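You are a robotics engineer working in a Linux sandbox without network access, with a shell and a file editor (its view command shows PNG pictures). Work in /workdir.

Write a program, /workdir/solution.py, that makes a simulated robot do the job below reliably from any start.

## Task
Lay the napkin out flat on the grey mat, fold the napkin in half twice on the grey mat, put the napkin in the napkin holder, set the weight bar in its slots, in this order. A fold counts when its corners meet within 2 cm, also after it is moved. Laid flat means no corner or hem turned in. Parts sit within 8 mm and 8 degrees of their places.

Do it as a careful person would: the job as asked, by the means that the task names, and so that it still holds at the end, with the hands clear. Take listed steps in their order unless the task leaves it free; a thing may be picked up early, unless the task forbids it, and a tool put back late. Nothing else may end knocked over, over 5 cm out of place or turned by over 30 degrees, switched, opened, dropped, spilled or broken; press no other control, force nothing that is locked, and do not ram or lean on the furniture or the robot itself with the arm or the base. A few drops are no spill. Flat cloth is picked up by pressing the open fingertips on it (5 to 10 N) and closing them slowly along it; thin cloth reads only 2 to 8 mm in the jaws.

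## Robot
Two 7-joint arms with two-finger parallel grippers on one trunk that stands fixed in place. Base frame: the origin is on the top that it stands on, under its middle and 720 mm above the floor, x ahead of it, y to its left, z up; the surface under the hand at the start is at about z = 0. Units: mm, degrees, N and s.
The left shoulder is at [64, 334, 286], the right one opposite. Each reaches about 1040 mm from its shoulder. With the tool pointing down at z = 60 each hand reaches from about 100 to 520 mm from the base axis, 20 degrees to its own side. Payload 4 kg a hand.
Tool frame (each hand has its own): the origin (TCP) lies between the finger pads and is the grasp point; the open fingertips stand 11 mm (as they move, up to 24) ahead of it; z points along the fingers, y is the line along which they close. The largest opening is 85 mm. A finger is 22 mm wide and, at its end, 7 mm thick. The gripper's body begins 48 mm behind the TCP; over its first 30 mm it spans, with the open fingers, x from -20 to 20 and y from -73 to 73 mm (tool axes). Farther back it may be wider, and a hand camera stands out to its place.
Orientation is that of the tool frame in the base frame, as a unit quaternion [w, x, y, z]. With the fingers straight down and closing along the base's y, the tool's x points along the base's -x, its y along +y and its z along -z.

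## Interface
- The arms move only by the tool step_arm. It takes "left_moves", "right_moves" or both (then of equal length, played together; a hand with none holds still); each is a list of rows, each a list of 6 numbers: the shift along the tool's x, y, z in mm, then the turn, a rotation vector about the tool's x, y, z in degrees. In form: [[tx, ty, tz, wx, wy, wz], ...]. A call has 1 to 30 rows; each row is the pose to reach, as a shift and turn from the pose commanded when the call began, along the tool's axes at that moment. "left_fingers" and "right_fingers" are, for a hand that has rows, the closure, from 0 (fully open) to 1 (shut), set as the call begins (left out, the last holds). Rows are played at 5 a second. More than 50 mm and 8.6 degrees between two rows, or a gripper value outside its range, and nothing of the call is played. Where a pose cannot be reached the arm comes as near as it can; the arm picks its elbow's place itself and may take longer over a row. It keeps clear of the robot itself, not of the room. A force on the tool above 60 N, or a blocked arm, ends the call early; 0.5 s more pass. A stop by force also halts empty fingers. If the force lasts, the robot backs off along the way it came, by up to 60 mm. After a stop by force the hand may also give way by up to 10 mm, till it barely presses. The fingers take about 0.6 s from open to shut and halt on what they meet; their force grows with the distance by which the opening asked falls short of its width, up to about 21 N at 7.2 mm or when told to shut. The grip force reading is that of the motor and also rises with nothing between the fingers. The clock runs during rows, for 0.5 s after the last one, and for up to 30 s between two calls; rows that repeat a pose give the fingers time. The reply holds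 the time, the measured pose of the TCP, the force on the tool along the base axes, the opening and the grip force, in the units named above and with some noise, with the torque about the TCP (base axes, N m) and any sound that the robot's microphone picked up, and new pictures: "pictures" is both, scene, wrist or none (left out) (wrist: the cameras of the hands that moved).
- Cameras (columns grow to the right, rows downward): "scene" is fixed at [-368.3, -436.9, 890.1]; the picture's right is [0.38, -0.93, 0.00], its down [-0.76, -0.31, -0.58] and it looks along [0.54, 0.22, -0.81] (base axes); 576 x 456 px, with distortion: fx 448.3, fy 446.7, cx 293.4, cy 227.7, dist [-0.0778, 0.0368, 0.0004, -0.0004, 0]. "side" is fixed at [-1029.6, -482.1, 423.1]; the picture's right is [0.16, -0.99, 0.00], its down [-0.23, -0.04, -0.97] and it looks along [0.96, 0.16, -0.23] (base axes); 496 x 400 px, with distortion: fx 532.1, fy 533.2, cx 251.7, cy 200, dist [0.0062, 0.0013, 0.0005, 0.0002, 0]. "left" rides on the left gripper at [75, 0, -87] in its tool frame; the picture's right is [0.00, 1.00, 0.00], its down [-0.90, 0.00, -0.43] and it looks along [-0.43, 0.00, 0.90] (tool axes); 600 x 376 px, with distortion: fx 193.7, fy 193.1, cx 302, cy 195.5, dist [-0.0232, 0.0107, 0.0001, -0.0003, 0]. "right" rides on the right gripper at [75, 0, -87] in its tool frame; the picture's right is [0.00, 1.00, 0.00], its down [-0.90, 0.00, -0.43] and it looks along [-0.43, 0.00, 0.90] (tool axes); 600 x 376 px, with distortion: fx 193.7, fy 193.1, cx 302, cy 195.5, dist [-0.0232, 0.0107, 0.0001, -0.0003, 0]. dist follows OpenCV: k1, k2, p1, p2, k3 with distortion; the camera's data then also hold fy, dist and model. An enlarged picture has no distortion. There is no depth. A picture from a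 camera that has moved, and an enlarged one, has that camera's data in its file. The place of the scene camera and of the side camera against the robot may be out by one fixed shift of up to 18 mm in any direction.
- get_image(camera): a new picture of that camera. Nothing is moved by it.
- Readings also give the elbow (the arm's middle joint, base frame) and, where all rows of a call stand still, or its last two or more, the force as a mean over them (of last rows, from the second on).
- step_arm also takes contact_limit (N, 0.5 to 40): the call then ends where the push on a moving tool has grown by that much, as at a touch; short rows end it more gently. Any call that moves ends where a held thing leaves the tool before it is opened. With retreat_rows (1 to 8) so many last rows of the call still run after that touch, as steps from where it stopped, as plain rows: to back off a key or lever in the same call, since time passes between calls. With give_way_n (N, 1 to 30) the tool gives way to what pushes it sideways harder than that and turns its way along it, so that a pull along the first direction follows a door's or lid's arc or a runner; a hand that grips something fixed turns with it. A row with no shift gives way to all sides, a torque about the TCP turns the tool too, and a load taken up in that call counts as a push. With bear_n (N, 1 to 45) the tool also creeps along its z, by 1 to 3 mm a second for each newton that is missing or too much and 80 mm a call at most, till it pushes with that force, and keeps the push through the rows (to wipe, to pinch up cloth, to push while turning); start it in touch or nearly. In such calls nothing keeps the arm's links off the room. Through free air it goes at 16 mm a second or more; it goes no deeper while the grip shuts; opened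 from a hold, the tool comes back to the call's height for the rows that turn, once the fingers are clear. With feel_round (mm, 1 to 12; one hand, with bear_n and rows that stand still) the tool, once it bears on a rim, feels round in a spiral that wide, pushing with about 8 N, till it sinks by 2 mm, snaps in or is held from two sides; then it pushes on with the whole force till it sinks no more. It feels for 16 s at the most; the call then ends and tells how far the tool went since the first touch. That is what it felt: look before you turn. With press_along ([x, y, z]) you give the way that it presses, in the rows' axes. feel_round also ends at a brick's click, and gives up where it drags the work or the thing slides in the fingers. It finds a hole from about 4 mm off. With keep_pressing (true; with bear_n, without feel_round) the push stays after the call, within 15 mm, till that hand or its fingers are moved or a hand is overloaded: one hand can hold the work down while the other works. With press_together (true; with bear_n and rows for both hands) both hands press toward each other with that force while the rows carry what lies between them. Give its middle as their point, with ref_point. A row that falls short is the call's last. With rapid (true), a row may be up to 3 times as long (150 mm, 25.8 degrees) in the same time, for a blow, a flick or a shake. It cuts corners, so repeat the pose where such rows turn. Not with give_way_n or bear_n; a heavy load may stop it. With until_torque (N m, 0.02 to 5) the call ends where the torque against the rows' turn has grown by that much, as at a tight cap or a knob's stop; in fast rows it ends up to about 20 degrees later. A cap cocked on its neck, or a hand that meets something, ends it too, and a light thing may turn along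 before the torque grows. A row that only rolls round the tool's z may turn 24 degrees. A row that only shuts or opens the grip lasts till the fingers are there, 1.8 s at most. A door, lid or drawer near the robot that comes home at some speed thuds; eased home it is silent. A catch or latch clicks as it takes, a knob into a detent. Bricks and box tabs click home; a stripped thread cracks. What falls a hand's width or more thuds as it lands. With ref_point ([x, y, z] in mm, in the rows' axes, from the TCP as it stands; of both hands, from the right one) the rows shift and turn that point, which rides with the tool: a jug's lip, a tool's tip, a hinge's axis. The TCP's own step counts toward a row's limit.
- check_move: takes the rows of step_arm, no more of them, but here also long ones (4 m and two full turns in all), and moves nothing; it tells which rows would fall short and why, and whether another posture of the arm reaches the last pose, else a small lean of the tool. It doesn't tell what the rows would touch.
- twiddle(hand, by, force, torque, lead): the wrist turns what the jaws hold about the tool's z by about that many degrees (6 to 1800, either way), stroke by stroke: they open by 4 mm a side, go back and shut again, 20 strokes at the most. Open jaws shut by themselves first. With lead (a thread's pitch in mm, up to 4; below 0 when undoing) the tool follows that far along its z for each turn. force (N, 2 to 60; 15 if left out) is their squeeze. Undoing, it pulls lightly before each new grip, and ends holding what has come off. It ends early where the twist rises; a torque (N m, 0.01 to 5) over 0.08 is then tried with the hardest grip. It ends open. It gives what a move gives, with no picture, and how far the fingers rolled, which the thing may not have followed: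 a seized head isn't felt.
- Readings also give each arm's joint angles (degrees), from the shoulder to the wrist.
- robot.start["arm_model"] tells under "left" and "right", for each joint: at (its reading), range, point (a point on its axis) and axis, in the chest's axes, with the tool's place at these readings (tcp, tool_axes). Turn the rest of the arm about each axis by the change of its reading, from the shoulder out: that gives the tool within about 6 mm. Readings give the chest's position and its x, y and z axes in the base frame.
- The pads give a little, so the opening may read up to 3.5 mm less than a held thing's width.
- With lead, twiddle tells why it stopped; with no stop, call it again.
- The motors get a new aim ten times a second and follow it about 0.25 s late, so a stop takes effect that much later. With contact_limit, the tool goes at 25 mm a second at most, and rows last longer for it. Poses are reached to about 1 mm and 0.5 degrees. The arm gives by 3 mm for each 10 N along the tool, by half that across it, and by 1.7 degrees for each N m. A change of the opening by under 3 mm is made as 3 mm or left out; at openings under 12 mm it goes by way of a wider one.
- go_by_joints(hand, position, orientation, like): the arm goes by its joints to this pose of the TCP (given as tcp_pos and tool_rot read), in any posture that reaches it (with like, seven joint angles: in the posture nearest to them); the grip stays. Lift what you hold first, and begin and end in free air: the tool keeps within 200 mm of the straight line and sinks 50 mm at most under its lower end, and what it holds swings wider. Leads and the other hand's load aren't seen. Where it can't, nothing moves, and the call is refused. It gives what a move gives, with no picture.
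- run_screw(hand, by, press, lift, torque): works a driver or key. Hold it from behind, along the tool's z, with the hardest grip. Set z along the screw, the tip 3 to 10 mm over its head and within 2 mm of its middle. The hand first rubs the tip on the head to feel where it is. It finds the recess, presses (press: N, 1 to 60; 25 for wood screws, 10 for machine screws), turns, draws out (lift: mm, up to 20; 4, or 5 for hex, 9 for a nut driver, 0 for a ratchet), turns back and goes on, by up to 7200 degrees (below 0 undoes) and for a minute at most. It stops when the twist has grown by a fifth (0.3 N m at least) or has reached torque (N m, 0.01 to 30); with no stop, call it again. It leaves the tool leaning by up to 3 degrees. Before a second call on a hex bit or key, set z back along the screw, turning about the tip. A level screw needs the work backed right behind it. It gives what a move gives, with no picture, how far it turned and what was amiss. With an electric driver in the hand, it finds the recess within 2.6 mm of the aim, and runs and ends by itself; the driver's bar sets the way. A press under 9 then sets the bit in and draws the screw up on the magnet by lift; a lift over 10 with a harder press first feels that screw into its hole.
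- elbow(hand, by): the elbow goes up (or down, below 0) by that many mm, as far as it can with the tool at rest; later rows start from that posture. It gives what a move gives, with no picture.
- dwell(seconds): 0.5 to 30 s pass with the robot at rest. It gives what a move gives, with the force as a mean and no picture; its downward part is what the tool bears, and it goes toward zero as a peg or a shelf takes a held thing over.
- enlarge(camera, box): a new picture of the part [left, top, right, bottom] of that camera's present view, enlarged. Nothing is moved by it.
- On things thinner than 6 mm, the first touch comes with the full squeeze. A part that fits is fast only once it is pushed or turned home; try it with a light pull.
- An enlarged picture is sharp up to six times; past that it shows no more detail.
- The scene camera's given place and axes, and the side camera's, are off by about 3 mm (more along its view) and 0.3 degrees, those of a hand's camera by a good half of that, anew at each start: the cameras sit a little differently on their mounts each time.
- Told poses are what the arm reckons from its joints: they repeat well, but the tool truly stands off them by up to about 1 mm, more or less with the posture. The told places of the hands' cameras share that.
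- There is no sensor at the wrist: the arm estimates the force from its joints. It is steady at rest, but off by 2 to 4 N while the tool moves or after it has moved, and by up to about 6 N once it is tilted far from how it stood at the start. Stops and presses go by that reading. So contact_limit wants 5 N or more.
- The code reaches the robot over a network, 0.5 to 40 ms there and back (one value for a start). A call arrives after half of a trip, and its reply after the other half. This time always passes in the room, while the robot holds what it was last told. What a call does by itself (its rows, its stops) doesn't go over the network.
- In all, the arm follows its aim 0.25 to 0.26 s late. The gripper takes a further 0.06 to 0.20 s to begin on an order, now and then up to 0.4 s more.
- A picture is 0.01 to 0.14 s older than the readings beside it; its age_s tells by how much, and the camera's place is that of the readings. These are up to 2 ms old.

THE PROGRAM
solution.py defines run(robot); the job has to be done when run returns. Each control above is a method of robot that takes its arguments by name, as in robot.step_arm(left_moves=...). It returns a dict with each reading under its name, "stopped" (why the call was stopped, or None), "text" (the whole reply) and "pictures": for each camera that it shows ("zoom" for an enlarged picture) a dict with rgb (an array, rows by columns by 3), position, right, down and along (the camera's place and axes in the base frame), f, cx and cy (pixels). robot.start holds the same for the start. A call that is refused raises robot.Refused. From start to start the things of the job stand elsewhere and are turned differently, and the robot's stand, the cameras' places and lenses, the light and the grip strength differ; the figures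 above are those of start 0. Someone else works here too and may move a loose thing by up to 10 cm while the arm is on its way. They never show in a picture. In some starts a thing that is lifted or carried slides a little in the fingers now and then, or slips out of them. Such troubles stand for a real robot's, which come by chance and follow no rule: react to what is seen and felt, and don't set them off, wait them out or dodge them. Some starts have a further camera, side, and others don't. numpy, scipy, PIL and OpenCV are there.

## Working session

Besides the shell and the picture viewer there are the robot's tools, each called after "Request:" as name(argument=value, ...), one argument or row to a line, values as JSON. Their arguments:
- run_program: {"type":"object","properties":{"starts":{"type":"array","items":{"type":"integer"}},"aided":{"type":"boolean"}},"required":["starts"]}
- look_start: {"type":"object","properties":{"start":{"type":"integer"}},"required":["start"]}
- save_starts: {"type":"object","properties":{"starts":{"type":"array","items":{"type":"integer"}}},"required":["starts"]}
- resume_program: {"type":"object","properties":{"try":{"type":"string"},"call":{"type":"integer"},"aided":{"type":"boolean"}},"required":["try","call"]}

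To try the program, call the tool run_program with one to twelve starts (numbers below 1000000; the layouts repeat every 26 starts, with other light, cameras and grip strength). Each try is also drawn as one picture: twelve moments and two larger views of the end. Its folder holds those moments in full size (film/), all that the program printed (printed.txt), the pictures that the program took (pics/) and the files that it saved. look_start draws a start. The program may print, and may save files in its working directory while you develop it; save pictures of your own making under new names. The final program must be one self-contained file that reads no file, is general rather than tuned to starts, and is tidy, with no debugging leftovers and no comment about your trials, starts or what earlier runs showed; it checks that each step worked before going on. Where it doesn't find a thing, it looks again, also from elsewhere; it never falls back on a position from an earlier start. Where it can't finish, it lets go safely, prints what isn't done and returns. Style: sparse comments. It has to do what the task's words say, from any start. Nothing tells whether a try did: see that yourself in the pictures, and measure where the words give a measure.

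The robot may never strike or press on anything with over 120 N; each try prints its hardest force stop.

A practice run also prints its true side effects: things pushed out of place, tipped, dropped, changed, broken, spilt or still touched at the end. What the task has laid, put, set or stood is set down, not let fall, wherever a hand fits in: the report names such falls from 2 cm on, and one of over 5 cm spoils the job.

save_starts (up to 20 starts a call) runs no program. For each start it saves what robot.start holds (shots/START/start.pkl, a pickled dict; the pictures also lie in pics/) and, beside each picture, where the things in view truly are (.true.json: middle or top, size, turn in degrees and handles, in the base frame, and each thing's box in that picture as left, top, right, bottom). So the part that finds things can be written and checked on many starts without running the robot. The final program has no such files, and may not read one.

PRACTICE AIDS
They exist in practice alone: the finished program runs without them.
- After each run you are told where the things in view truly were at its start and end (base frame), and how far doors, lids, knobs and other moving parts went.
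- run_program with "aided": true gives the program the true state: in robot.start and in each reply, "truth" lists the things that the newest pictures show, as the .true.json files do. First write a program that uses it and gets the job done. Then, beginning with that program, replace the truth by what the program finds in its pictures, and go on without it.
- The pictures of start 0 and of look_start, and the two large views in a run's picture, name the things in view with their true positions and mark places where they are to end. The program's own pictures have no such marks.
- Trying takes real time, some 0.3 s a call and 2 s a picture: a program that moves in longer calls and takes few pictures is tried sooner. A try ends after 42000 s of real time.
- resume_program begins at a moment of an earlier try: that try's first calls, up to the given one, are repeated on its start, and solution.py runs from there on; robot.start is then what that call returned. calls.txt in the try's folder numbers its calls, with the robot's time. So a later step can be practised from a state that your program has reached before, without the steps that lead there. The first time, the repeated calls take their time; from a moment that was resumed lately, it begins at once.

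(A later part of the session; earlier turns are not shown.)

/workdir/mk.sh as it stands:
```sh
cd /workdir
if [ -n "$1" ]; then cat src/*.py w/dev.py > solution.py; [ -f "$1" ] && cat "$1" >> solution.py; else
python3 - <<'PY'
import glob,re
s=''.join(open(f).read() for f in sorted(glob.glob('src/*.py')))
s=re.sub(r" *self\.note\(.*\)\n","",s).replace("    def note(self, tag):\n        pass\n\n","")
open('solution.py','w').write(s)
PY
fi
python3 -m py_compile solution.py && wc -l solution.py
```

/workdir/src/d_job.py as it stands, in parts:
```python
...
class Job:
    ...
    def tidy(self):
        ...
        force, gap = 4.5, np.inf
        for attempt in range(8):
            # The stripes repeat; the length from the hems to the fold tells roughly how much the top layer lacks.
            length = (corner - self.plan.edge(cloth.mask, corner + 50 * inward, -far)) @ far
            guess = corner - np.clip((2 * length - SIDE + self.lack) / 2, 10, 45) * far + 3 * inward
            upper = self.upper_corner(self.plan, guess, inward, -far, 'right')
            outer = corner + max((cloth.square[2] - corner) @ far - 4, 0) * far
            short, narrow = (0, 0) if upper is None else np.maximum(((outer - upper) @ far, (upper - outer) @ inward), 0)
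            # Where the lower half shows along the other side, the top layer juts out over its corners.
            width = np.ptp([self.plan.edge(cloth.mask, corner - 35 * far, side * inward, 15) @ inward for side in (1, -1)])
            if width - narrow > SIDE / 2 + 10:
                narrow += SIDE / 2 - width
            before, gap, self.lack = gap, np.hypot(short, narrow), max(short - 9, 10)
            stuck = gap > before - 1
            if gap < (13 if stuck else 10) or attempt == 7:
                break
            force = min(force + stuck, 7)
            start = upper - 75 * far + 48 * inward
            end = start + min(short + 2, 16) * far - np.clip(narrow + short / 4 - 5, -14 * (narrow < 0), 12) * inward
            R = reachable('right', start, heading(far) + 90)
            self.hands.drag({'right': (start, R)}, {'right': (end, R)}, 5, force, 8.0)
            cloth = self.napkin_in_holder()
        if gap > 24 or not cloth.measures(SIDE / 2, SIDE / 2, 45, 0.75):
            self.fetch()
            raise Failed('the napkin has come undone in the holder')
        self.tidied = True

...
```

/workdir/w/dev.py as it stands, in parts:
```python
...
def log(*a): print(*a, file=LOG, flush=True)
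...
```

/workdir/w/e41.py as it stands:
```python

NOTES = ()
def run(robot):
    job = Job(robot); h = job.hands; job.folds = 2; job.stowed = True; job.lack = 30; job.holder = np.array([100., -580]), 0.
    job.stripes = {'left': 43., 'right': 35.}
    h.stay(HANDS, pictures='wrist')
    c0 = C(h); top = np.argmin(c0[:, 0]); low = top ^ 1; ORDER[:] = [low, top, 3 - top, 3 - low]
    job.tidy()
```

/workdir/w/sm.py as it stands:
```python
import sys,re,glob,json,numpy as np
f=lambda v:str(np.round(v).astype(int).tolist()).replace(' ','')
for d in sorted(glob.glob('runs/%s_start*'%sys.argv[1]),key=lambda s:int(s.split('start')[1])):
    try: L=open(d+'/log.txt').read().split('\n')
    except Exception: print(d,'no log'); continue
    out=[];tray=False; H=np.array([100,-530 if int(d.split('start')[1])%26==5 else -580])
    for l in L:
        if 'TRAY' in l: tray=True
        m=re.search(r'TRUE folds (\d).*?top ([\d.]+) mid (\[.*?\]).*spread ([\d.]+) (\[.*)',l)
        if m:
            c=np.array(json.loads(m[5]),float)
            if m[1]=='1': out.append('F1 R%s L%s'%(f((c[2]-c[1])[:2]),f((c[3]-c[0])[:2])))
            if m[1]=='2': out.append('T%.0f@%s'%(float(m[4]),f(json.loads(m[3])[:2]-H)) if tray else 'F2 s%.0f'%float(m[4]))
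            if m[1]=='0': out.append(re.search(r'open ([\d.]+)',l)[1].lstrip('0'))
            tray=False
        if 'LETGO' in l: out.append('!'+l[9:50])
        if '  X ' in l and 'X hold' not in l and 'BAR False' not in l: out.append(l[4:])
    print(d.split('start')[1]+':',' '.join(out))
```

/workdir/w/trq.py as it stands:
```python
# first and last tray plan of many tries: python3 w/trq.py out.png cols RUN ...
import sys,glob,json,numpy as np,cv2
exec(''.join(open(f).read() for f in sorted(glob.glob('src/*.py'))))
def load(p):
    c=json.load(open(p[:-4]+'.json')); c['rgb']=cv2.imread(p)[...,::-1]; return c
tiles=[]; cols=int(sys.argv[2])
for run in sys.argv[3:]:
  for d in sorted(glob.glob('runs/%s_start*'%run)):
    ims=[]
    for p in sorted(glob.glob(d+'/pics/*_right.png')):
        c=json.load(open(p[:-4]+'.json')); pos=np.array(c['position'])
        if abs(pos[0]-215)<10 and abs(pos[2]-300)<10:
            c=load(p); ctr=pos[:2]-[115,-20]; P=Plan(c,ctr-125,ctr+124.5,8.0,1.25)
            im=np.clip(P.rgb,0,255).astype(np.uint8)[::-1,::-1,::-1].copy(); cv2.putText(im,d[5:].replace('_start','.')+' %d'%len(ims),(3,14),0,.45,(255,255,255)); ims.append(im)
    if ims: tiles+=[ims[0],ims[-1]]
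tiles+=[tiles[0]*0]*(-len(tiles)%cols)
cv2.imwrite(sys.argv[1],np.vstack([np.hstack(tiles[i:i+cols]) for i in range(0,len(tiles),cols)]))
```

View /workdir/w/m0.png

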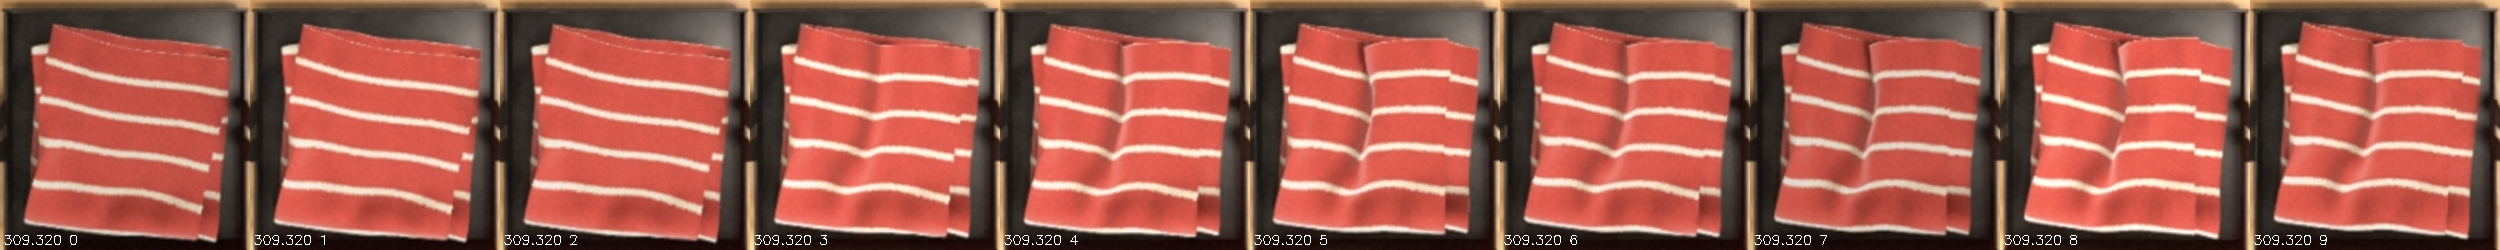

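```bash
cd /workdir && python3 - <<'E'
p='src/d_job.py'; s=open(p).read()
a=s.index("            # Where the lower half shows along"); b=s.index("            before, gap, self.lack = gap,")
s=s[:a]+s[b:]
s=s.replace("-14 * (narrow < 0), 12)","0, 12)")
s=s.replace("""            stuck = gap > before - 1
            if gap < (13 if stuck else 10) or attempt == 7:
                break
            force = min(force + stuck, 7)""","""            if gap < min(6 + 4 * attempt, 13) or attempt == 7:
                break
            force = min(force + (gap > before - 1), 7)""")
open(p,'w').write(s)
E
diff -r src w/src_284; sh mk.sh w/e41.py
```

```text
diff -r src/c_hands.py w/src_284/c_hands.py
30c30
<     def pinch(self, goals, opening, level=0.0, openings=(24, 32, 40)):
---
>     def pinch(self, goals, opening, level=0.0):
34c34
<         self.settle(goals, openings)
---
>         self.settle(goals)
36c36
<     def settle(self, hands, openings):
---
>     def settle(self, hands):
38c38
<         for opening in openings:
---
>         for opening in (24, 32, 40):
diff -r src/d_job.py w/src_284/d_job.py
395,400c395
<         hands.pinch({'right': (grip, tool(heading(inward) + 90, heading(inward), 10))}, opening, openings=())
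<         for lean in (-10, -18):
<             if hands.width('right') > WEDGED:
<                 hands.stay(['right'], 1, opening=24)
<                 hands.move({'right': [(hands.tip('right') + (0, 0, 2), tool(heading(inward) + 90, heading(inward), lean))]})
<                 hands.stay(['right'], 1, opening=0)
---
>         hands.pinch({'right': (grip, tool(heading(inward) + 90, heading(inward), 10))}, opening)
413c408
<         rest = stations(goal, yaw - drift, *swing, (215, 0, 80), (100, 0, 85), (115, 0, 36), (0, 0, 27))
---
>         rest = stations(goal, yaw - drift, *swing, (215, 0, 80), (135, 0, 85), (95, 0, 45), (0, 0, 27))
439c434
<             if gap < min(6 + 4 * attempt, 13) or attempt == 7:
---
>             if gap < 13 or attempt == 7:
1549 solution.py
```

Request:
resume_program(
  try="284_start320",
  call=134,
  aided=true,
)

```text
start 320: the program ran to its end; ended at 268 s after 9 calls; force stops 0; side effects: none; picture: runs/310_start320/film.png
truly, at the start (base frame, mm): napkin middle [208.0, -118.0, 11.0], its own corners [[108.0, 52.0, 1.0], [57.0, -217.0, 1.0], [187.0, -249.0, 6.0], [298.0, 14.0, 1.0]], 52% lying open; grey mat top [182.0, -180.0, 0.0], turned -90.0 degrees; napkin holder top [100.0, -580.0, 4.0], turned -90.0 degrees; weight bar middle [275.0, -477.0, 17.0], turned -91.0 degrees; napkin holder middle [100.0, -580.0, 21.0], turned -90.0 degrees
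truly, at the end (base frame, mm): napkin middle [95.0, -583.0, 8.0], its own corners [[180.0, -669.0, 5.0], [174.0, -683.0, 6.0], [177.0, -685.0, 5.0], [179.0, -676.0, 5.0]], 27% lying open; grey mat top [182.0, -180.0, 0.0], turned -90.0 degrees; napkin holder top [100.0, -580.0, 4.0], turned -90.0 degrees; weight bar middle [597.0, -570.0, 17.0], turned 89.0 degrees; napkin holder middle [100.0, -580.0, 21.0], turned -90.0 degrees
```

```bash
cd /workdir && grep "TRUE\| U " runs/310_*/log.txt | cut -c1-200; cat w/e38.py; sh mk.sh w/e38.py
```

```text
   TRUE folds 2 open 0.27 top 27.0 mid [94.0, -583.0, 7.0] d03 7 d12 10 spread 20.0 [[179,-669,5],[167,-685,6],[177,-685,6],[179,-676,5]]
  U f3 r est-guess [11, -5] err [-2, -2] stripe 35.0
   TRUE folds 2 open 0.27 top 27.0 mid [95.0, -583.0, 8.0] d03 7 d12 4 spread 16.3 [[180,-669,5],[174,-683,6],[177,-685,5],[179,-676,5]]
  U f3 r est-guess [7, -2] err [-3, -2] stripe 35.0

NOTES = ()
def fin(self): self.done = True
Job.set_bar = fin
1545 solution.py
```

Request:
run_program(
  starts=[241,245,249,279,285,260,272,291,210,217,224,225],
  aided=true,
)

```text
start 241: the program ran to its end; ended at 301 s after 156 calls; force stops 0; side effects: none; picture: runs/311_start241/film.png
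truly, at the start (base frame, mm): napkin middle [267.0, -108.0, 11.0], its own corners [[80.0, -24.0, 1.0], [197.0, -272.0, 1.0], [341.0, -230.0, 4.0], [317.0, 104.0, 4.0]], 58% lying open; grey mat top [182.0, -180.0, 0.0], turned -90.0 degrees; napkin holder top [100.0, -580.0, 4.0], turned -90.0 degrees; weight bar middle [271.0, -450.0, 17.0], turned -79.0 degrees
truly, at the end (base frame, mm): napkin middle [99.0, -579.0, 8.0], its own corners [[189.0, -671.0, 5.0], [181.0, -666.0, 11.0], [189.0, -667.0, 12.0], [188.0, -676.0, 5.0]], 26% lying open; grey mat top [182.0, -180.0, 0.0], turned -90.0 degrees; napkin holder top [100.0, -580.0, 4.0], turned -90.0 degrees; weight bar middle [599.0, -570.0, 17.0], turned 90.0 degrees; napkin holder middle [100.0, -580.0, 21.0], turned -90.0 degrees

start 245: the program ran to its end; ended at 290 s after 154 calls; force stops 0; side effects: none; picture: runs/311_start245/film.png
truly, at the start (base frame, mm): napkin middle [199.0, -152.0, 10.0], its own corners [[139.0, 38.0, 1.0], [30.0, -213.0, 1.0], [144.0, -271.0, 18.0], [402.0, -52.0, 21.0]], 54% lying open; grey mat top [182.0, -180.0, 0.0], turned -90.0 degrees; napkin holder top [100.0, -580.0, 4.0], turned -90.0 degrees; weight bar middle [298.0, -572.0, 17.0], turned -77.0 degrees; napkin holder middle [100.0, -580.0, 21.0], turned -90.0 degrees
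truly, at the end (base frame, mm): napkin middle [100.0, -582.0, 8.0], its own corners [[186.0, -675.0, 5.0], [184.0, -667.0, 10.0], [189.0, -671.0, 9.0], [189.0, -676.0, 6.0]], 26% lying open; grey mat top [182.0, -180.0, 0.0], turned -90.0 degrees; napkin holder top [100.0, -580.0, 4.0], turned -90.0 degrees; weight bar middle [595.0, -570.0, 17.0], turned 90.0 degrees; napkin holder middle [100.0, -580.0, 21.0], turned -90.0 degrees

start 249: the program ran to its end; ended at 283 s after 141 calls; force stops 0; side effects: none; picture: runs/311_start249/film.png
truly, at the start (base frame, mm): napkin middle [253.0, -35.0, 11.0], its own corners [[91.0, 86.0, 1.0], [154.0, -182.0, 1.0], [311.0, -185.0, 3.0], [283.0, 127.0, 2.0]], 54% lying open; grey mat top [182.0, -180.0, 0.0], turned -90.0 degrees; napkin holder top [100.0, -580.0, 4.0], turned -90.0 degrees; weight bar middle [294.0, -616.0, 17.0], turned -77.0 degrees
truly, at the end (base frame, mm): napkin middle [98.0, -581.0, 8.0], its own corners [[182.0, -679.0, 5.0], [177.0, -672.0, 11.0], [185.0, -669.0, 11.0], [186.0, -680.0, 6.0]], 26% lying open; grey mat top [182.0, -180.0, 0.0], turned -90.0 degrees; napkin holder top [100.0, -580.0, 4.0], turned -90.0 degrees; weight bar middle [600.0, -570.0, 17.0], turned 91.0 degrees; napkin holder middle [100.0, -580.0, 21.0], turned -90.0 degrees

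start 279: the program ran to its end; ended at 358 s after 188 calls; force stops 0; side effects: none; picture: runs/311_start279/film.png
truly, at the start (base frame, mm): napkin middle [184.0, -84.0, 11.0], its own corners [[92.0, 95.0, 5.0], [24.0, -170.0, 1.0], [146.0, -222.0, 12.0], [303.0, 55.0, 9.0]], 53% lying open; grey mat top [182.0, -180.0, 0.0], turned -90.0 degrees; napkin holder top [100.0, -580.0, 4.0], turned -90.0 degrees; weight bar middle [279.0, -460.0, 17.0], turned 82.0 degrees
truly, at the end (base frame, mm): napkin middle [100.0, -580.0, 8.0], its own corners [[192.0, -667.0, 5.0], [180.0, -668.0, 11.0], [191.0, -667.0, 10.0], [193.0, -675.0, 5.0]], 25% lying open; grey mat top [182.0, -180.0, 0.0], turned -90.0 degrees; napkin holder top [100.0, -580.0, 4.0], turned -90.0 degrees; weight bar middle [600.0, -571.0, 17.0], turned -91.0 degrees; napkin holder middle [100.0, -580.0, 21.0], turned -90.0 degrees

start 285: the program ran to its end; ended at 331 s after 176 calls; force stops 0; side effects: none; picture: runs/311_start285/film.png
truly, at the start (base frame, mm): napkin middle [247.0, -68.0, 10.0], its own corners [[165.0, 106.0, 1.0], [92.0, -159.0, 2.0], [211.0, -177.0, 2.0], [344.0, 56.0, 4.0]], 53% lying open; grey mat top [182.0, -180.0, 0.0], turned -90.0 degrees; napkin holder top [100.0, -580.0, 4.0], turned -90.0 degrees; weight bar middle [290.0, -459.0, 17.0], turned -103.0 degrees
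truly, at the end (base frame, mm): napkin middle [98.0, -579.0, 8.0], its own corners [[188.0, -671.0, 5.0], [178.0, -666.0, 12.0], [184.0, -668.0, 12.0], [187.0, -678.0, 5.0]], 26% lying open; grey mat top [182.0, -180.0, 0.0], turned -90.0 degrees; napkin holder top [100.0, -580.0, 4.0], turned -90.0 degrees; weight bar middle [599.0, -571.0, 17.0], turned 89.0 degrees; napkin holder middle [100.0, -580.0, 21.0], turned -90.0 degrees

start 260: the program ran to its end; ended at 296 s after 152 calls; force stops 0; side effects: none; picture: runs/311_start260/film.png
truly, at the start (base frame, mm): napkin middle [184.0, -89.0, 10.0], its own corners [[99.0, 96.0, 8.0], [20.0, -163.0, 1.0], [156.0, -241.0, 4.0], [326.0, 29.0, 2.0]], 57% lying open; grey mat top [182.0, -180.0, 0.0], turned -90.0 degrees; napkin holder top [100.0, -580.0, 4.0], turned -90.0 degrees; weight bar middle [299.0, -519.0, 17.0], turned -112.0 degrees
truly, at the end (base frame, mm): napkin middle [100.0, -575.0, 8.0], its own corners [[195.0, -663.0, 5.0], [187.0, -658.0, 11.0], [195.0, -657.0, 11.0], [196.0, -664.0, 5.0]], 25% lying open; grey mat top [182.0, -180.0, 0.0], turned -90.0 degrees; napkin holder top [100.0, -580.0, 4.0], turned -90.0 degrees; weight bar middle [602.0, -570.0, 17.0], turned 91.0 degrees; napkin holder middle [100.0, -580.0, 21.0], turned -90.0 degrees

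start 272: the program ran to its end; ended at 362 s after 193 calls; force stops 0; side effects: none; picture: runs/311_start272/film.png
truly, at the start (base frame, mm): napkin middle [193.0, -150.0, 11.0], its own corners [[129.0, 37.0, 1.0], [25.0, -216.0, 1.0], [153.0, -303.0, 2.0], [294.0, -48.0, 3.0]], 53% lying open; grey mat top [182.0, -180.0, 0.0], turned -90.0 degrees; napkin holder top [100.0, -580.0, 4.0], turned -90.0 degrees; weight bar middle [278.0, -510.0, 17.0], turned 93.0 degrees; napkin holder middle [100.0, -580.0, 21.0], turned -90.0 degrees
truly, at the end (base frame, mm): napkin middle [102.0, -582.0, 8.0], its own corners [[191.0, -670.0, 5.0], [185.0, -668.0, 9.0], [192.0, -670.0, 9.0], [193.0, -676.0, 5.0]], 25% lying open; grey mat top [182.0, -180.0, 0.0], turned -90.0 degrees; napkin holder top [100.0, -580.0, 4.0], turned -90.0 degrees; weight bar middle [602.0, -570.0, 17.0], turned -90.0 degrees; napkin holder middle [100.0, -580.0, 21.0], turned -90.0 degrees

start 291: the program ran to its end; ended at 303 s after 154 calls; force stops 0; side effects: none; picture: runs/311_start291/film.png
truly, at the start (base frame, mm): napkin middle [235.0, -65.0, 12.0], its own corners [[85.0, 71.0, 14.0], [97.0, -201.0, 1.0], [256.0, -192.0, 2.0], [367.0, 108.0, 3.0]], 56% lying open; grey mat top [182.0, -130.0, 0.0], turned -90.0 degrees; napkin holder top [100.0, -530.0, 4.0], turned -90.0 degrees; weight bar middle [296.0, -474.0, 17.0], turned -77.0 degrees; napkin holder middle [100.0, -530.0, 21.0], turned -90.0 degrees
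truly, at the end (base frame, mm): napkin middle [96.0, -528.0, 8.0], its own corners [[191.0, -617.0, 5.0], [181.0, -609.0, 10.0], [189.0, -608.0, 10.0], [190.0, -617.0, 6.0]], 26% lying open; grey mat top [182.0, -130.0, 0.0], turned -90.0 degrees; napkin holder top [100.0, -530.0, 4.0], turned -90.0 degrees; weight bar middle [599.0, -571.0, 17.0], turned 91.0 degrees; napkin holder middle [100.0, -530.0, 21.0], turned -90.0 degrees

start 210: the program ran to its end; ended at 325 s after 174 calls; force stops 0; side effects: none; picture: runs/311_start210/film.png
truly, at the start (base frame, mm): napkin middle [209.0, -63.0, 10.0], its own corners [[65.0, 79.0, 1.0], [72.0, -196.0, 1.0], [211.0, -198.0, 12.0], [352.0, 112.0, 24.0]], 56% lying open; grey mat top [182.0, -180.0, 0.0], turned -90.0 degrees; napkin holder top [100.0, -580.0, 4.0], turned -90.0 degrees; weight bar middle [273.0, -563.0, 17.0], turned -83.0 degrees; napkin holder middle [100.0, -580.0, 21.0], turned -90.0 degrees
truly, at the end (base frame, mm): napkin middle [97.0, -578.0, 8.0], its own corners [[187.0, -673.0, 6.0], [179.0, -661.0, 20.0], [184.0, -660.0, 21.0], [185.0, -663.0, 11.0]], 26% lying open; grey mat top [182.0, -180.0, 0.0], turned -90.0 degrees; napkin holder top [100.0, -580.0, 4.0], turned -90.0 degrees; weight bar middle [600.0, -571.0, 17.0], turned 90.0 degrees; napkin holder middle [100.0, -580.0, 21.0], turned -90.0 degrees

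start 217: the program ran to its end; ended at 318 s after 164 calls; force stops 0; side effects: none; picture: runs/311_start217/film.png
truly, at the start (base frame, mm): napkin middle [263.0, -126.0, 12.0], its own corners [[169.0, 49.0, 1.0], [106.0, -214.0, 1.0], [229.0, -245.0, 19.0], [394.0, 11.0, 32.0]], 51% lying open; grey mat top [182.0, -180.0, 0.0], turned -90.0 degrees; napkin holder top [100.0, -580.0, 4.0], turned -90.0 degrees; weight bar middle [274.0, -534.0, 17.0], turned -89.0 degrees; napkin holder middle [100.0, -580.0, 21.0], turned -90.0 degrees
truly, at the end (base frame, mm): napkin middle [99.0, -580.0, 9.0], its own corners [[191.0, -669.0, 5.0], [183.0, -665.0, 10.0], [191.0, -665.0, 10.0], [192.0, -672.0, 5.0]], 25% lying open; grey mat top [182.0, -180.0, 0.0], turned -90.0 degrees; napkin holder top [100.0, -580.0, 4.0], turned -90.0 degrees; weight bar middle [599.0, -570.0, 17.0], turned 91.0 degrees; napkin holder middle [100.0, -580.0, 21.0], turned -90.0 degrees

start 224: the program ran to its end; ended at 291 s after 146 calls; force stops 0; side effects: none; picture: runs/311_start224/film.png
truly, at the start (base frame, mm): napkin middle [270.0, -94.0, 10.0], its own corners [[187.0, 85.0, 1.0], [112.0, -180.0, 1.0], [231.0, -221.0, 9.0], [381.0, 42.0, 1.0]], 54% lying open; grey mat top [182.0, -180.0, 0.0], turned -90.0 degrees; napkin holder top [100.0, -580.0, 4.0], turned -90.0 degrees; weight bar middle [282.0, -525.0, 17.0], turned 96.0 degrees; napkin holder middle [100.0, -580.0, 21.0], turned -90.0 degrees
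truly, at the end (base frame, mm): napkin middle [97.0, -576.0, 9.0], its own corners [[192.0, -666.0, 5.0], [186.0, -658.0, 11.0], [189.0, -660.0, 10.0], [190.0, -668.0, 5.0]], 26% lying open; grey mat top [182.0, -180.0, 0.0], turned -90.0 degrees; napkin holder top [100.0, -580.0, 4.0], turned -90.0 degrees; weight bar middle [601.0, -571.0, 17.0], turned -90.0 degrees; napkin holder middle [100.0, -580.0, 21.0], turned -90.0 degrees

start 225: the program ran to its end; ended at 1764 s after 883 calls; force stops 0; side effects: none; picture: runs/311_start225/film.png
truly, at the start (base frame, mm): napkin middle [255.0, -62.0, 9.0], its own corners [[172.0, 120.0, 8.0], [97.0, -141.0, 1.0], [232.0, -210.0, 8.0], [345.0, 53.0, 9.0]], 54% lying open; grey mat top [182.0, -180.0, 0.0], turned -90.0 degrees; napkin holder top [100.0, -580.0, 4.0], turned -90.0 degrees; weight bar middle [300.0, -514.0, 17.0], turned -86.0 degrees
truly, at the end (base frame, mm): napkin middle [103.0, -578.0, 8.0], its own corners [[197.0, -666.0, 7.0], [177.0, -636.0, 11.0], [187.0, -665.0, 22.0], [201.0, -654.0, 5.0]], 25% lying open; grey mat top [182.0, -180.0, 0.0], turned -90.0 degrees; napkin holder top [100.0, -580.0, 4.0], turned -90.0 degrees; weight bar middle [598.0, -570.0, 17.0], turned 90.0 degrees; napkin holder middle [100.0, -580.0, 21.0], turned -90.0 degrees
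```

```bash
cd /workdir; python3 w/sm.py 311 | cut -c1-700; python3 w/trq.py w/m0.png 8 311
```

```text
210: .56 !the weight bar is not in the fingers .56 .56 draw .71 near 1.0 .98 .98 lay 8s [[13,-4],[16,3]] F1 R[12,10] L[-15,5] F2 s19 T25@[-6,2] T20@[-3,1] T20@[-3,1] T20@[-3,1] T20@[-3,2]
217: .51 !the weight bar is not in the fingers .51 .51 draw .72 near 1.0 .97 .98 lay 8s [[8,-4],[9,-2]] F1 R[7,7] L[3,5] F2 s10 T24@[-4,0] T15@[-3,-1] T12@[-1,0]
224: .54 .54 draw .79 near 1.0 .97 .98 lay 8s [[9,-6],[9,-6]] F1 R[11,8] L[2,6] F2 s13 T22@[-5,4] T15@[-4,3] T12@[-3,4]
225: .54 !the weight bar is not in the fingers .54 .54 draw .8 near 1.0 .98 .98 lay 8s [[16,-5],[16,-2]] F1 R[11,9] L[4,6] !the right hand holds only one layer F1 R[10,0] L[3,1] far .91 near 1.0 .98 .98 lay 8s [[8,-6],[14,6]] !the corners of the first fold do not meet .51 far .47 near weak r .46 far .44 near .67 far .92 near .98 .98 .98 lay 27s [[20,-48],[-10,-48]] !the corners of the first fold do not meet .52 far .97 near .98 far .91 near .95 .94 draw .92 near .95 .94 draw .91 near .94 far .88 near 1.0 1.0 1.0 lay 26s [[-13,2],[8,4]] !the corners of the first fold do not meet .51 far .96 near .99 1.0 draw .99 near 1.0 1.0 1.0 lay 26s [[-14,0],[14,5]] !the corners of the first fold do not m
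241: .58 .58 draw .88 near 1.0 .96 .98 lay 8s [[16,-4],[15,-3]] F1 R[14,9] L[2,6] F2 s11 T22@[-5,2] T17@[-3,1] T16@[-2,1] T15@[-2,1] T14@[-1,1]
245: .54 .54 draw .83 near 1.0 .97 .98 lay 8s [[16,-7],[16,0]] F1 R[8,9] L[1,5] F2 s10 T23@[-6,-2] T14@[-4,-2] T11@[0,-2]
249: .54 .54 draw .84 near 1.0 .98 .98 lay 9s [[13,-3],[11,-1]] F1 R[10,10] L[-1,8] F2 s12 T25@[-4,0] T13@[-2,-1]
260: .57 .57 draw .85 near 1.0 .98 .99 lay 8s [[10,-6],[12,-4]] F1 R[10,8] L[1,6] F2 s10 T23@[-3,5] T14@[-1,4] T12@[0,5]
272: .53 !the weight bar is not in the fingers .53 .53 draw .8 near 1.0 .97 .98 lay 8s [[11,-6],[10,-4]] F1 R[11,10] L[5,6] F2 s9 T25@[-3,0] T17@[-1,-1] T15@[0,-1] T15@[0,-1] T15@[1,-1] T14@[1,-2] T12@[2,-2]
279: .53 .53 draw .76 near 1.0 .98 .98 lay 9s [[12,-7],[12,-4]] F1 R[10,8] L[7,6] F2 s9 T28@[-4,1] T19@[-2,0] T18@[-1,0] T16@[-1,0] T16@[-1,0] T16@[-1,0] T16@[0,0] T16@[0,0]
285: .53 .53 draw .79 near 1.0 .98 .98 lay 8s [[11,-2],[14,-2]] F1 R[14,10] L[7,7] F2 s15 T28@[-7,1] T22@[-5,1] T18@[-5,1] T18@[-4,1] T17@[-3,1] T16@[-3,1] T17@[-2,1]
291: .56 .56 draw .76 near 1.0 .98 .98 lay 26s [[4,-1],[9,2]] F1 R[12,11] L[-1,9] F2 s12 T24@[-7,2] T17@[-5,2] T14@[-4,2]
```

View /workdir/w/m0.png

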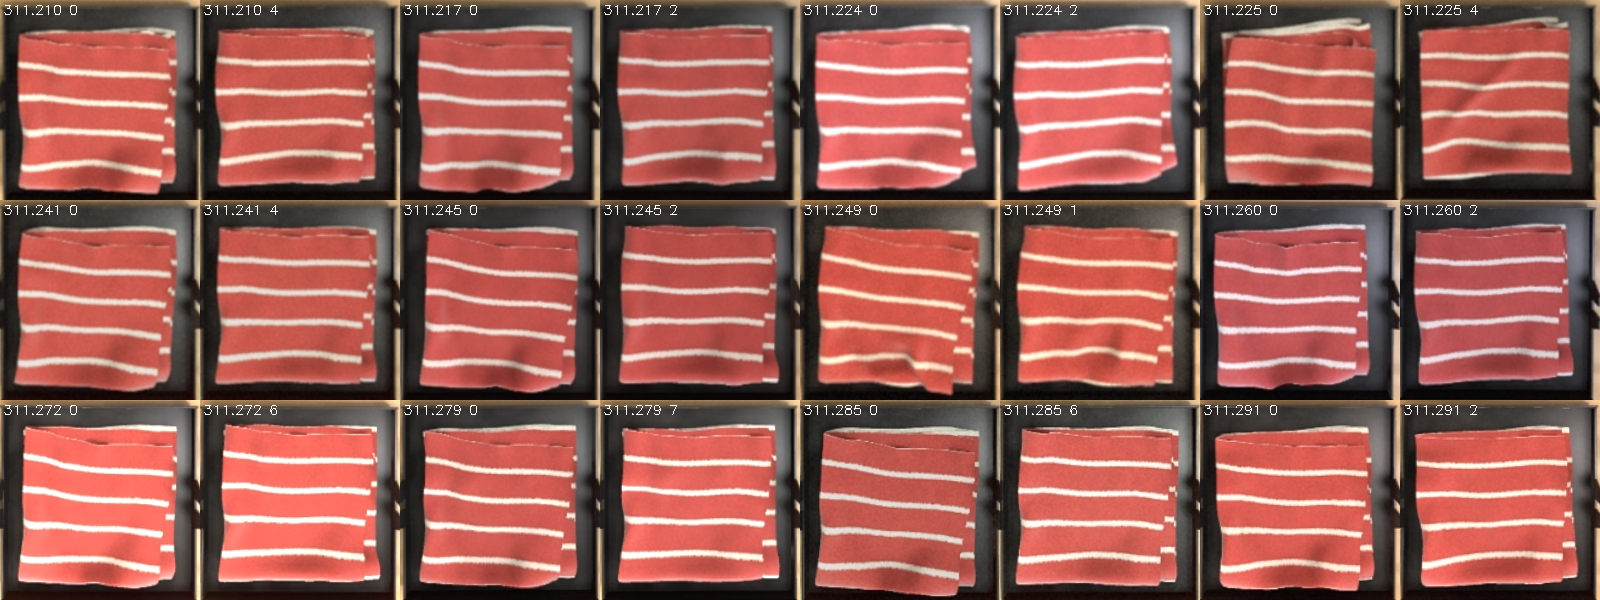

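```bash
cd /workdir && n=$(grep -n "only one layer" runs/311_start225/log.txt | head -1 | cut -d: -f1); sed -n "$((n-32)),$((n+14))p" runs/311_start225/log.txt | cut -c1-215; ls runs/311_start225/ | grep "^s[0-9][0-9]_" | head -48 | tr '\n' ' '; sed -n '/^class Cloth/,$p' src/b_see.py
```

```text
hover:2          t186.4 r440 l[395,77,110] F[1,1,0] w85.1 r[394,-239,110] F[0,0,2] w85.1 | [[408,73,1],[408,-302,4],[419,-293,1],[412,79,1]] 0.51 17.0
  U f0 l est-guess [5, 6] err [3, 0] stripe 40.499590079319226
  U f0 r est-guess [10, 8] err [0, -3] stripe 34.51614950467371
clear_hands:1    t187.2 r440 l[395,78,130] F[1,0,-2] w85.1 r[394,-239,131] F[1,-1,2] w85.1 | [[408,73,1],[408,-302,4],[419,-293,1],[412,79,1]] 0.51 17.0
swing right [-27.5, 15.5, 0.7, 94.6, -0.1, 70.0, -62.1] 190.2
swing left [36.0, 15.0, -6.1, 69.7, -7.1, 87.6, 48.0] 192.8
   SEEN area 0.503 no dep -7.4 corners [[222, 68], [232, -310], [416, -290], [410, 74]] len [378.0, 186.0, 365.0, 188.0] sides [387.0, 183.0, 386.0, 188.0] square [[223, 72], [232, -314], [415, -303], [410, 82]]
   TRUE folds 1 open 0.51 top 17.0 mid [322.0, -114.0, 2.0] d03 7 d12 15 spread 381.0 [[408,73,1],[408,-302,4],[419,-293,1],[412,79,1]]
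take_short_:7    t195.5 r447 l[331,-102,122] F[0,0,1] w70.4 r[420,-400,151] F[1,0,2] w70.4 | [[408,73,1],[408,-302,4],[419,-293,1],[412,79,1]] 0.51 17.0
take_short_:9    t198.0 r449 l[235,-244,74] F[2,2,1] w64.4 r[307,-361,59] F[2,1,4] w64.4 | [[408,73,1],[408,-302,4],[419,-293,1],[412,79,1]] 0.51 17.0
   EDGE [ 246. -264.] -179 [ 232.6 -264.1]
pinch_fold:2     t198.9 r450 l[239,-264,36] F[1,2,0] w31.3 r[307,-361,59] F[2,2,4] w64.4 | [[408,73,1],[408,-302,4],[419,-293,1],[412,79,1]] 0.51 17.0
press:2          t199.8 r452 l[240,-265,3] F[0,1,1] w31.3 r[307,-361,59] F[2,2,4] w64.4 | [[408,73,1],[408,-302,4],[419,-293,1],[412,79,1]] 0.51 16.0
press:2          t200.7 r456 l[239,-264,1] F[0,2,7] w31.5 r[307,-361,59] F[3,1,4] w64.4 | [[408,73,1],[408,-302,4],[419,-293,1],[412,79,1]] 0.51 16.0
pinch:1          t201.8 r464 l[239,-265,2] F[-1,2,6] w1.6 r[307,-361,59] F[3,1,4] w64.4 | [[408,68,1],[398,-308,3],[407,-301,1],[412,74,1]] 0.51 15.0
  P take_short_hem second_fold left -2.59 -3.00 7.2 1.6
take_short_:5    t203.3 r474 l[242,-263,50] F[-1,2,-1] w1.6 r[307,-361,59] F[2,1,4] w64.4 | [[407,65,1],[395,-311,1],[401,-306,1],[411,71,1]] 0.5 74.0
take_short_:3    t204.4 r481 l[243,-263,50] F[-1,2,-1] w1.6 r[265,-313,33] F[2,-1,3] w64.4 | [[407,65,1],[395,-311,1],[401,-306,1],[411,71,1]] 0.5 74.0
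take_short_:3    t205.6 r487 l[242,-259,46] F[1,5,-2] w1.6 r[264,-270,33] F[4,-3,6] w66.0 | [[407,65,1],[393,-311,2],[400,-306,1],[411,71,1]] 0.5 69.0
take_short_:3    t207.4 r498 l[239,-268,32] F[-2,5,2] w1.6 r[296,-266,23] F[5,-2,0] w43.7 | [[407,64,1],[396,-311,2],[405,-305,1],[411,70,1]] 0.5 51.0
take_short_:2    t209.1 r507 l[236,-264,12] F[2,4,1] w1.6 r[296,-273,18] F[0,1,3] w23.7 | [[407,64,1],[394,-311,2],[403,-305,1],[411,70,1]] 0.5 26.0
take_short_:1    t210.3 r515 l[236,-264,12] F[2,4,1] w1.6 r[296,-281,10] F[2,3,6] w2.1 | [[407,64,1],[393,-311,3],[401,-306,1],[411,70,1]] 0.5 25.0
take_short_:1    t211.6 r521 l[236,-264,12] F[2,4,1] w39.6 r[296,-281,10] F[1,3,6] w2.1 | [[407,64,1],[393,-311,3],[401,-306,1],[411,70,1]] 0.51 25.0
take_short_:14   t215.6 r539 l[228,-210,124] F[0,0,-2] w63.7 r[296,-281,10] F[1,3,6] w2.1 | [[407,64,1],[393,-311,3],[401,-306,1],[411,70,1]] 0.51 25.0
take_short_:8    t217.9 r555 l[228,-210,124] F[1,1,-2] w63.7 r[296,-247,60] F[2,-2,1] w2.1 | [[407,64,1],[386,-285,50],[403,-250,36],[411,70,1]] 0.45 100.0
take_short_:4    t221.0 r579 l[246,-251,73] F[0,2,0] w63.7 r[296,-247,59] F[1,-1,0] w2.1 | [[407,64,1],[385,-287,49],[402,-256,37],[411,70,1]] 0.45 100.0
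take_short_:1    t222.3 r589 l[246,-251,73] F[0,2,0] w2.1 r[296,-247,59] F[1,-1,0] w2.1 | [[407,64,1],[384,-287,49],[402,-257,37],[411,70,1]] 0.45 98.0
take_short_:8    t224.4 r608 l[237,-277,16] F[2,-6,1] w2.1 r[295,-281,13] F[-2,10,7] w2.1 | [[406,61,1],[387,-312,5],[395,-308,6],[410,65,1]] 0.49 42.0
take_short_:1    t225.6 r620 l[238,-272,17] F[8,-14,0] w2.1 r[294,-277,12] F[-3,10,5] w11.5 | [[406,61,1],[386,-312,1],[393,-308,1],[410,66,1]] 0.49 43.0
  S corner seen [ 391.  -307.9] true [[386,-312,1],[393,-308,1]]
take_short_:8    t227.8 r642 l[237,-281,18] F[-1,3,-1] w2.1 r[384,-276,15] F[0,0,2] w14.0 | [[398,59,1],[361,-310,10],[370,-304,25],[401,60,1]] 0.47 44.0
take_short_:1    t229.0 r653 l[237,-281,18] F[-1,2,-1] w2.1 r[380,-277,9] F[1,2,2] w1.6 | [[398,59,1],[359,-311,10],[365,-301,31],[401,60,1]] 0.47 44.0
   LETGO the right hand holds only one layer
rise:1           t230.3 r665 l[237,-281,30] F[0,2,-1] w2.1 r[379,-277,30] F[2,0,2] w1.6 | [[398,59,1],[362,-312,8],[363,-300,51],[401,60,1]] 0.47 57.0
let_go:1         t231.8 r676 l[237,-281,30] F[0,2,-1] w50.4 r[379,-277,30] F[2,0,2] w49.9 | [[398,59,1],[363,-311,11],[370,-307,26],[401,60,1]] 0.49 26.0
clear_hands:3    t232.9 r680 l[237,-281,131] F[-2,0,-2] w85.1 r[379,-277,130] F[2,0,2] w85.1 | [[398,59,1],[366,-313,4],[376,-313,1],[401,60,1]] 0.49 21.0
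clear_hands:5    t234.5 r682 l[238,-280,130] F[-2,1,-2] w85.1 r[428,-477,189] F[1,1,3] w85.1 | [[398,59,1],[366,-313,4],[376,-313,1],[401,60,1]] 0.49 21.0
swing right [-30.2, 15.6, -2.6, 94.5, 0.5, 69.9, -62.5] 238.9
clear_hands:1    t239.6 r686 l[238,-280,130] F[-2,1,-2] w85.1 r[421,-520,250] F[0,0,2] w85.1 | [[398,59,1],[366,-313,4],[376,-313,1],[401,60,1]] 0.49 21.0
swing right [-30.2, 15.6, -2.7, 94.5, 0.5, 69.9, -62.5] 240.3
swing left [36.7, 14.6, -4.6, 70.3, -8.0, 87.1, 48.8] 243.5
   SEEN area 0.496 no dep -4.6 corners [[212, 60], [204, -314], [376, -306], [401, 56]] len [374.0, 171.0, 364.0, 189.0] sides [382.0, 169.0, 381.0, 188.0] square [[212, 65], [205, -317], [374, -317], [400, 63]]
   TRUE folds 1 open 0.49 top 21.0 mid [301.0, -126.0, 2.0] d03 3 d12 10 spread 374.7 [[398,59,1],[366,-313,4],[376,-313,1],[401,60,1]]
  X far
pinch_side:12    t246.5 r692 l[450,121,201] F[1,-1,2] w85.1 r[421,-520,250] F[1,0,2] w85.1 | [[398,59,1],[366,-313,4],[376,-313,1],[401,60,1]] 0.49 21.0
hover:12         t249.4 r695 l[375,10,75] F[2,4,-1] w40.0 r[356,-262,74] F[2,0,1] w40.5 | [[398,59,1],[366,-313,4],[376,-313,1],[401,60,1]] 0.49 21.0
press:3          t250.6 r698 l[375,9,1] F[0,3,1] w40.0 r[356,-263,2] F[2,-1,2] w40.5 | [[398,59,1],[366,-313,4],[376,-313,1],[402,61,1]] 0.49 21.0
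s01_survey.png s02_letgo.png s03_survey.png s04_survey.png s05_survey.png s06_corner.png s07_corner.png s08_survey.png s09_survey.png s10_survey.png s11_corner.png s12_corner.png s13_corner.png s14_corner.png s15_corner.png s16_corner.png s17_corner.png s18_corner.png s19_up.png s20_up.png s21_survey.png s22_oc.png s23_letgo.png s24_survey.png s25_survey.png s26_corner.png s27_corner.png s28_survey.png s29_survey.png s30_survey.png s31_corner.png s32_corner.png s33_corner.png s34_corner.png s35_corner.png s36_corner.png s37_corner.png s38_corner.png s39_up.png s40_up.png s41_letgo.png s42_survey.png s43_survey.png s44_corner.png s45_survey.png s46_survey.png s47_survey.png s48_survey.png class Cloth:
    """The napkin's outline. Corners go near-left, near-right, far-right, far-left; side i starts at corner i."""

    def __init__(self, plan, mask):
        if mask.sum() * plan.cell ** 2 < 2000:
            raise Unclear('the napkin was not found')
        self.mask, self.outline, self.even = mask, plan.outline(mask), plan.even(mask)
        if polygon_area(self.outline) < 0:
            self.outline = self.outline[::-1]
        self.area = polygon_area(self.outline)
        self.contour = self.outline.astype(np.float32)
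        hull = cv2.approxPolyDP(cv2.convexHull(self.contour), 2.0, True)[:, 0].astype(float)
        if len(hull) < 4:
            hull = cv2.convexHull(self.contour)[:, 0].astype(float)
        fours = hull[np.array(list(combinations(range(len(hull)), 4)))]
        four = fours[np.argmax(np.abs(polygon_area(fours)))]
        if polygon_area(four) < 0:
            four = four[::-1]
        sides = np.array([unit(v) for v in np.roll(four, -1, 0) - four])
        self.corners = np.roll(four, -np.argmax(np.roll(sides[:, 1], 2) - sides[:, 1]), 0)
        self.lengths = np.linalg.norm(np.roll(self.corners, -1, 0) - self.corners, axis=1)
        self.centre = self.corners.mean(0)
        self.square = np.array([self.sharp_corner(i) for i in range(4)])
        self.sides = np.linalg.norm(np.roll(self.square, -1, 0) - self.square, axis=1)
        near_left, near_right, far_right, far_left = self.square
        self.far = unit(far_left + far_right - near_left - near_right - left_of(far_left + near_left - far_right - near_right))

    def measures(self, width, depth, slack, fill):
        """Whether it is a rectangle of about that size."""
        diagonals = np.linalg.norm(self.corners[:2] - self.corners[2:], axis=1)
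        return (np.all(np.abs(self.lengths - [width, depth] * 2) < slack) and np.ptp(diagonals) < 2 * slack
                and self.area > fill * width * depth)

    def flat(self):
        """Whether it lies open, with no corner or hem turned in."""
        return (self.even and self.measures(SIDE, SIDE, 24, 0.935) and self.sides.min() > SIDE - 20
                and all(self.depth(p) > -10 for p in self.square))

    def strip(self):
        return self.even and self.measures(SIDE, SIDE / 2, 24, 0.88) and np.all(np.abs(self.sides[1::2] - 183) < 13)

    def packet(self):
        return self.even and self.measures(SIDE / 2, SIDE / 2, 35, 0.82)

    def ends(self, far):
        """The left and the right end of the far or the near side, at least a hand's width apart."""
        left, right = self.corners[[3, 2] if far else [0, 1]]
        if left[1] - right[1] < 150:
            out = self.outline[:, 0] * (1 if far else -1)
            tip = self.outline[np.argmax(out)]
            other = self.outline[np.argmax(out + 10 * np.minimum(np.abs(self.outline[:, 1] - tip[1]), 180))]
            right, left = sorted((tip, other), key=lambda p: p[1])
        return {'left': left, 'right': right}

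    def side_points(self, i):
        a, b = (np.argmin(np.linalg.norm(self.outline - self.corners[k % 4], axis=1)) for k in (i, i + 1))
        return np.roll(self.outline, -a, 0)[:(b - a) % len(self.outline) + 1]

    def sharp_corner(self, i):
        """Where the two hems that meet at a corner cross."""
        lines = []
        for side in (i - 1, i):
            points = self.side_points(side)
            away = np.linalg.norm(points - self.corners[i], axis=1)
            points = points[(away > 10) & (away < 60)].astype(np.float32)
            if len(points) < 5:
                return self.corners[i]
            lines.append(cv2.fitLine(points, cv2.DIST_HUBER, 1.5, 0.01, 0.01)[:, 0].astype(float))
        a, b = lines
        t = np.linalg.lstsq(np.array([a[:2], -b[:2]]).T, b[2:] - a[2:], rcond=1e-2)[0]
        crossing = a[2:] + t[0] * a[:2]
        return crossing if np.linalg.norm(crossing - self.corners[i]) < 15 else self.corners[i]

    def depth(self, p):
        """How far p lies inside the outline."""
        return cv2.pointPolygonTest(self.contour, (float(p[0]), float(p[1])), True)

    def inside(self, p, depth):
        """The first point from p toward the middle that lies so deep inside the outline."""
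        way = unit(self.centre - p)
        for t in np.arange(0, np.linalg.norm(self.centre - p), 2.0):
            if self.depth(p + t * way) >= depth:
                return p + t * way
        return self.centre
```

```bash
cd /workdir && cat > w/hf.py <<'E'
import sys,glob,re,os
for run in sys.argv[1:]:
  for d in sorted(glob.glob('runs/%s_start*'%run)):
    if not os.path.exists(d+'/log.txt'): continue
    L=open(d+'/log.txt').read().split('\n')
    i=next((i for i,l in enumerate(L) if 'S corner seen' in l),None)
    if i is None: continue
    f=lambda l:re.sub(r' w[\d.]+','',l[l.index(' l[')+1:l.index('|')] if '|' in l else l[l.index(' l[')+1:])
    c=lambda l:eval(l[l.index('|')+1:l.rindex(']')+1])[1] if '|' in l else None
    print(d[5:].replace('_start','.'),f(L[i-2]),'/',f(L[i-1]),c(L[i-1]),c(L[i+1]))
E
python3 w/hf.py 311 258
```

```text
311.210 l[240,-276,16] F[3,-6,-1] r[299,-279,13] F[-2,8,5]  / l[241,-273,17] F[4,-6,-1] r[299,-276,13] F[-4,7,4]  [390, -310, 3] [398, -295, 36]
311.217 l[228,-282,18] F[-1,-1,1] r[292,-281,13] F[1,-1,4]  / l[227,-282,19] F[-3,4,1] r[292,-279,13] F[3,-4,3]  [383, -314, 2] [393, -298, 26]
311.224 l[231,-278,16] F[4,-7,-2] r[289,-283,13] F[-2,6,4]  / l[231,-276,17] F[5,-6,-2] r[288,-280,13] F[-3,5,2]  [381, -316, 3] [393, -293, 29]
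311.225 l[237,-277,16] F[2,-6,1] r[295,-281,13] F[-2,10,7]  / l[238,-272,17] F[8,-14,0] r[294,-277,12] F[-3,10,5]  [386, -312, 1] [361, -310, 10]
311.241 l[244,-277,16] F[1,-7,0] r[303,-280,13] F[-1,6,1]  / l[246,-274,18] F[3,-7,0] r[303,-277,14] F[-3,5,-1]  [397, -309, 1] [408, -292, 25]
311.245 l[236,-275,17] F[-3,-4,1] r[299,-274,13] F[4,2,3]  / l[234,-275,18] F[-5,-2,0] r[300,-273,14] F[5,0,1]  [390, -311, 2] [400, -296, 25]
311.249 l[237,-280,17] F[-2,-4,1] r[298,-277,13] F[0,4,3]  / l[235,-279,17] F[-4,-4,-1] r[301,-276,13] F[4,2,2]  [388, -311, 5] [397, -296, 28]
311.260 l[233,-280,17] F[-1,-3,-1] r[296,-279,13] F[4,0,0]  / l[231,-279,16] F[-4,0,-1] r[297,-277,14] F[8,-2,0]  [387, -312, 2] [399, -298, 19]
311.272 l[238,-278,17] F[0,-3,1] r[301,-276,13] F[4,2,0]  / l[237,-277,17] F[-2,0,0] r[301,-275,14] F[6,-2,-2]  [393, -310, 2] [403, -295, 23]
311.279 l[235,-285,19] F[-3,0,0] r[299,-283,13] F[5,1,2]  / l[234,-284,19] F[-4,4,0] r[298,-280,14] F[6,-3,1]  [391, -313, 1] [401, -298, 23]
311.285 l[244,-277,17] F[2,-6,2] r[301,-280,14] F[-3,9,2]  / l[243,-270,16] F[9,-13,3] r[300,-275,12] F[-8,14,-4]  [395, -309, 1] [403, -295, 26]
311.291 l[233,-278,17] F[1,-7,0] r[291,-280,14] F[-1,6,6]  / l[234,-274,17] F[4,-7,0] r[292,-277,13] F[-4,6,4]  [384, -307, 1] [387, -291, 29]
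258.276 l[236,-280,17] F[-2,-1,0] r[297,-281,14] F[3,2,5]  / l[234,-280,17] F[-4,3,0] r[298,-278,13] F[7,-1,3]  [389, -312, 2] [398, -298, 25]
258.278 l[237,-278,17] F[-1,-2,-1] r[299,-277,12] F[5,3,4]  / l[235,-278,17] F[-4,1,-1] r[301,-277,13] F[6,0,3]  [391, -307, 3] [399, -291, 28]
258.279 l[236,-282,18] F[-4,-2,0] r[300,-280,13] F[4,0,2]  / l[236,-280,18] F[-6,1,0] r[300,-277,14] F[6,-3,2]  [393, -309, 1] [402, -293, 27]
258.280 l[233,-282,17] F[-1,-3,2] r[294,-279,13] F[0,6,3]  / l[231,-282,17] F[-3,0,1] r[298,-280,14] F[2,2,2]  [386, -312, 1] [392, -299, 26]
258.281 l[231,-283,18] F[-2,-2,0] r[295,-281,13] F[3,2,3]  / l[229,-283,17] F[-5,1,0] r[295,-280,14] F[6,0,3]  [388, -312, 1] [397, -299, 21]
258.282 l[224,-282,17] F[-4,0,-1] r[288,-281,13] F[4,4,0]  / l[223,-282,18] F[-4,4,-1] r[288,-279,14] F[5,0,-3]  [381, -311, 1] [393, -296, 20]
258.283 l[231,-283,18] F[0,-3,1] r[292,-280,13] F[2,2,6]  / l[228,-282,17] F[-4,2,1] r[295,-280,13] F[7,-1,3]  [384, -312, 1] [394, -298, 25]
258.284 l[231,-280,18] F[-3,-2,0] r[293,-277,14] F[3,2,4]  / l[229,-280,17] F[-6,0,0] r[295,-276,13] F[5,-2,3]  [386, -309, 4] [393, -295, 26]
258.285 l[238,-281,16] F[-4,-1,1] r[302,-280,12] F[3,4,3]  / l[236,-281,17] F[-7,2,0] r[301,-277,14] F[5,-1,-2]  [394, -310, 1] [405, -292, 25]
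258.286 l[228,-281,17] F[-1,-4,1] r[290,-279,13] F[3,4,5]  / l[225,-281,17] F[-5,-1,0] r[293,-279,14] F[4,2,0]  [382, -313, 2] [393, -299, 22]
258.287 l[227,-277,18] F[-1,-3,0] r[288,-277,13] F[-1,3,5]  / l[225,-276,18] F[-6,0,-1] r[290,-275,13] F[5,0,6]  [377, -313, 3] [386, -300, 27]
```

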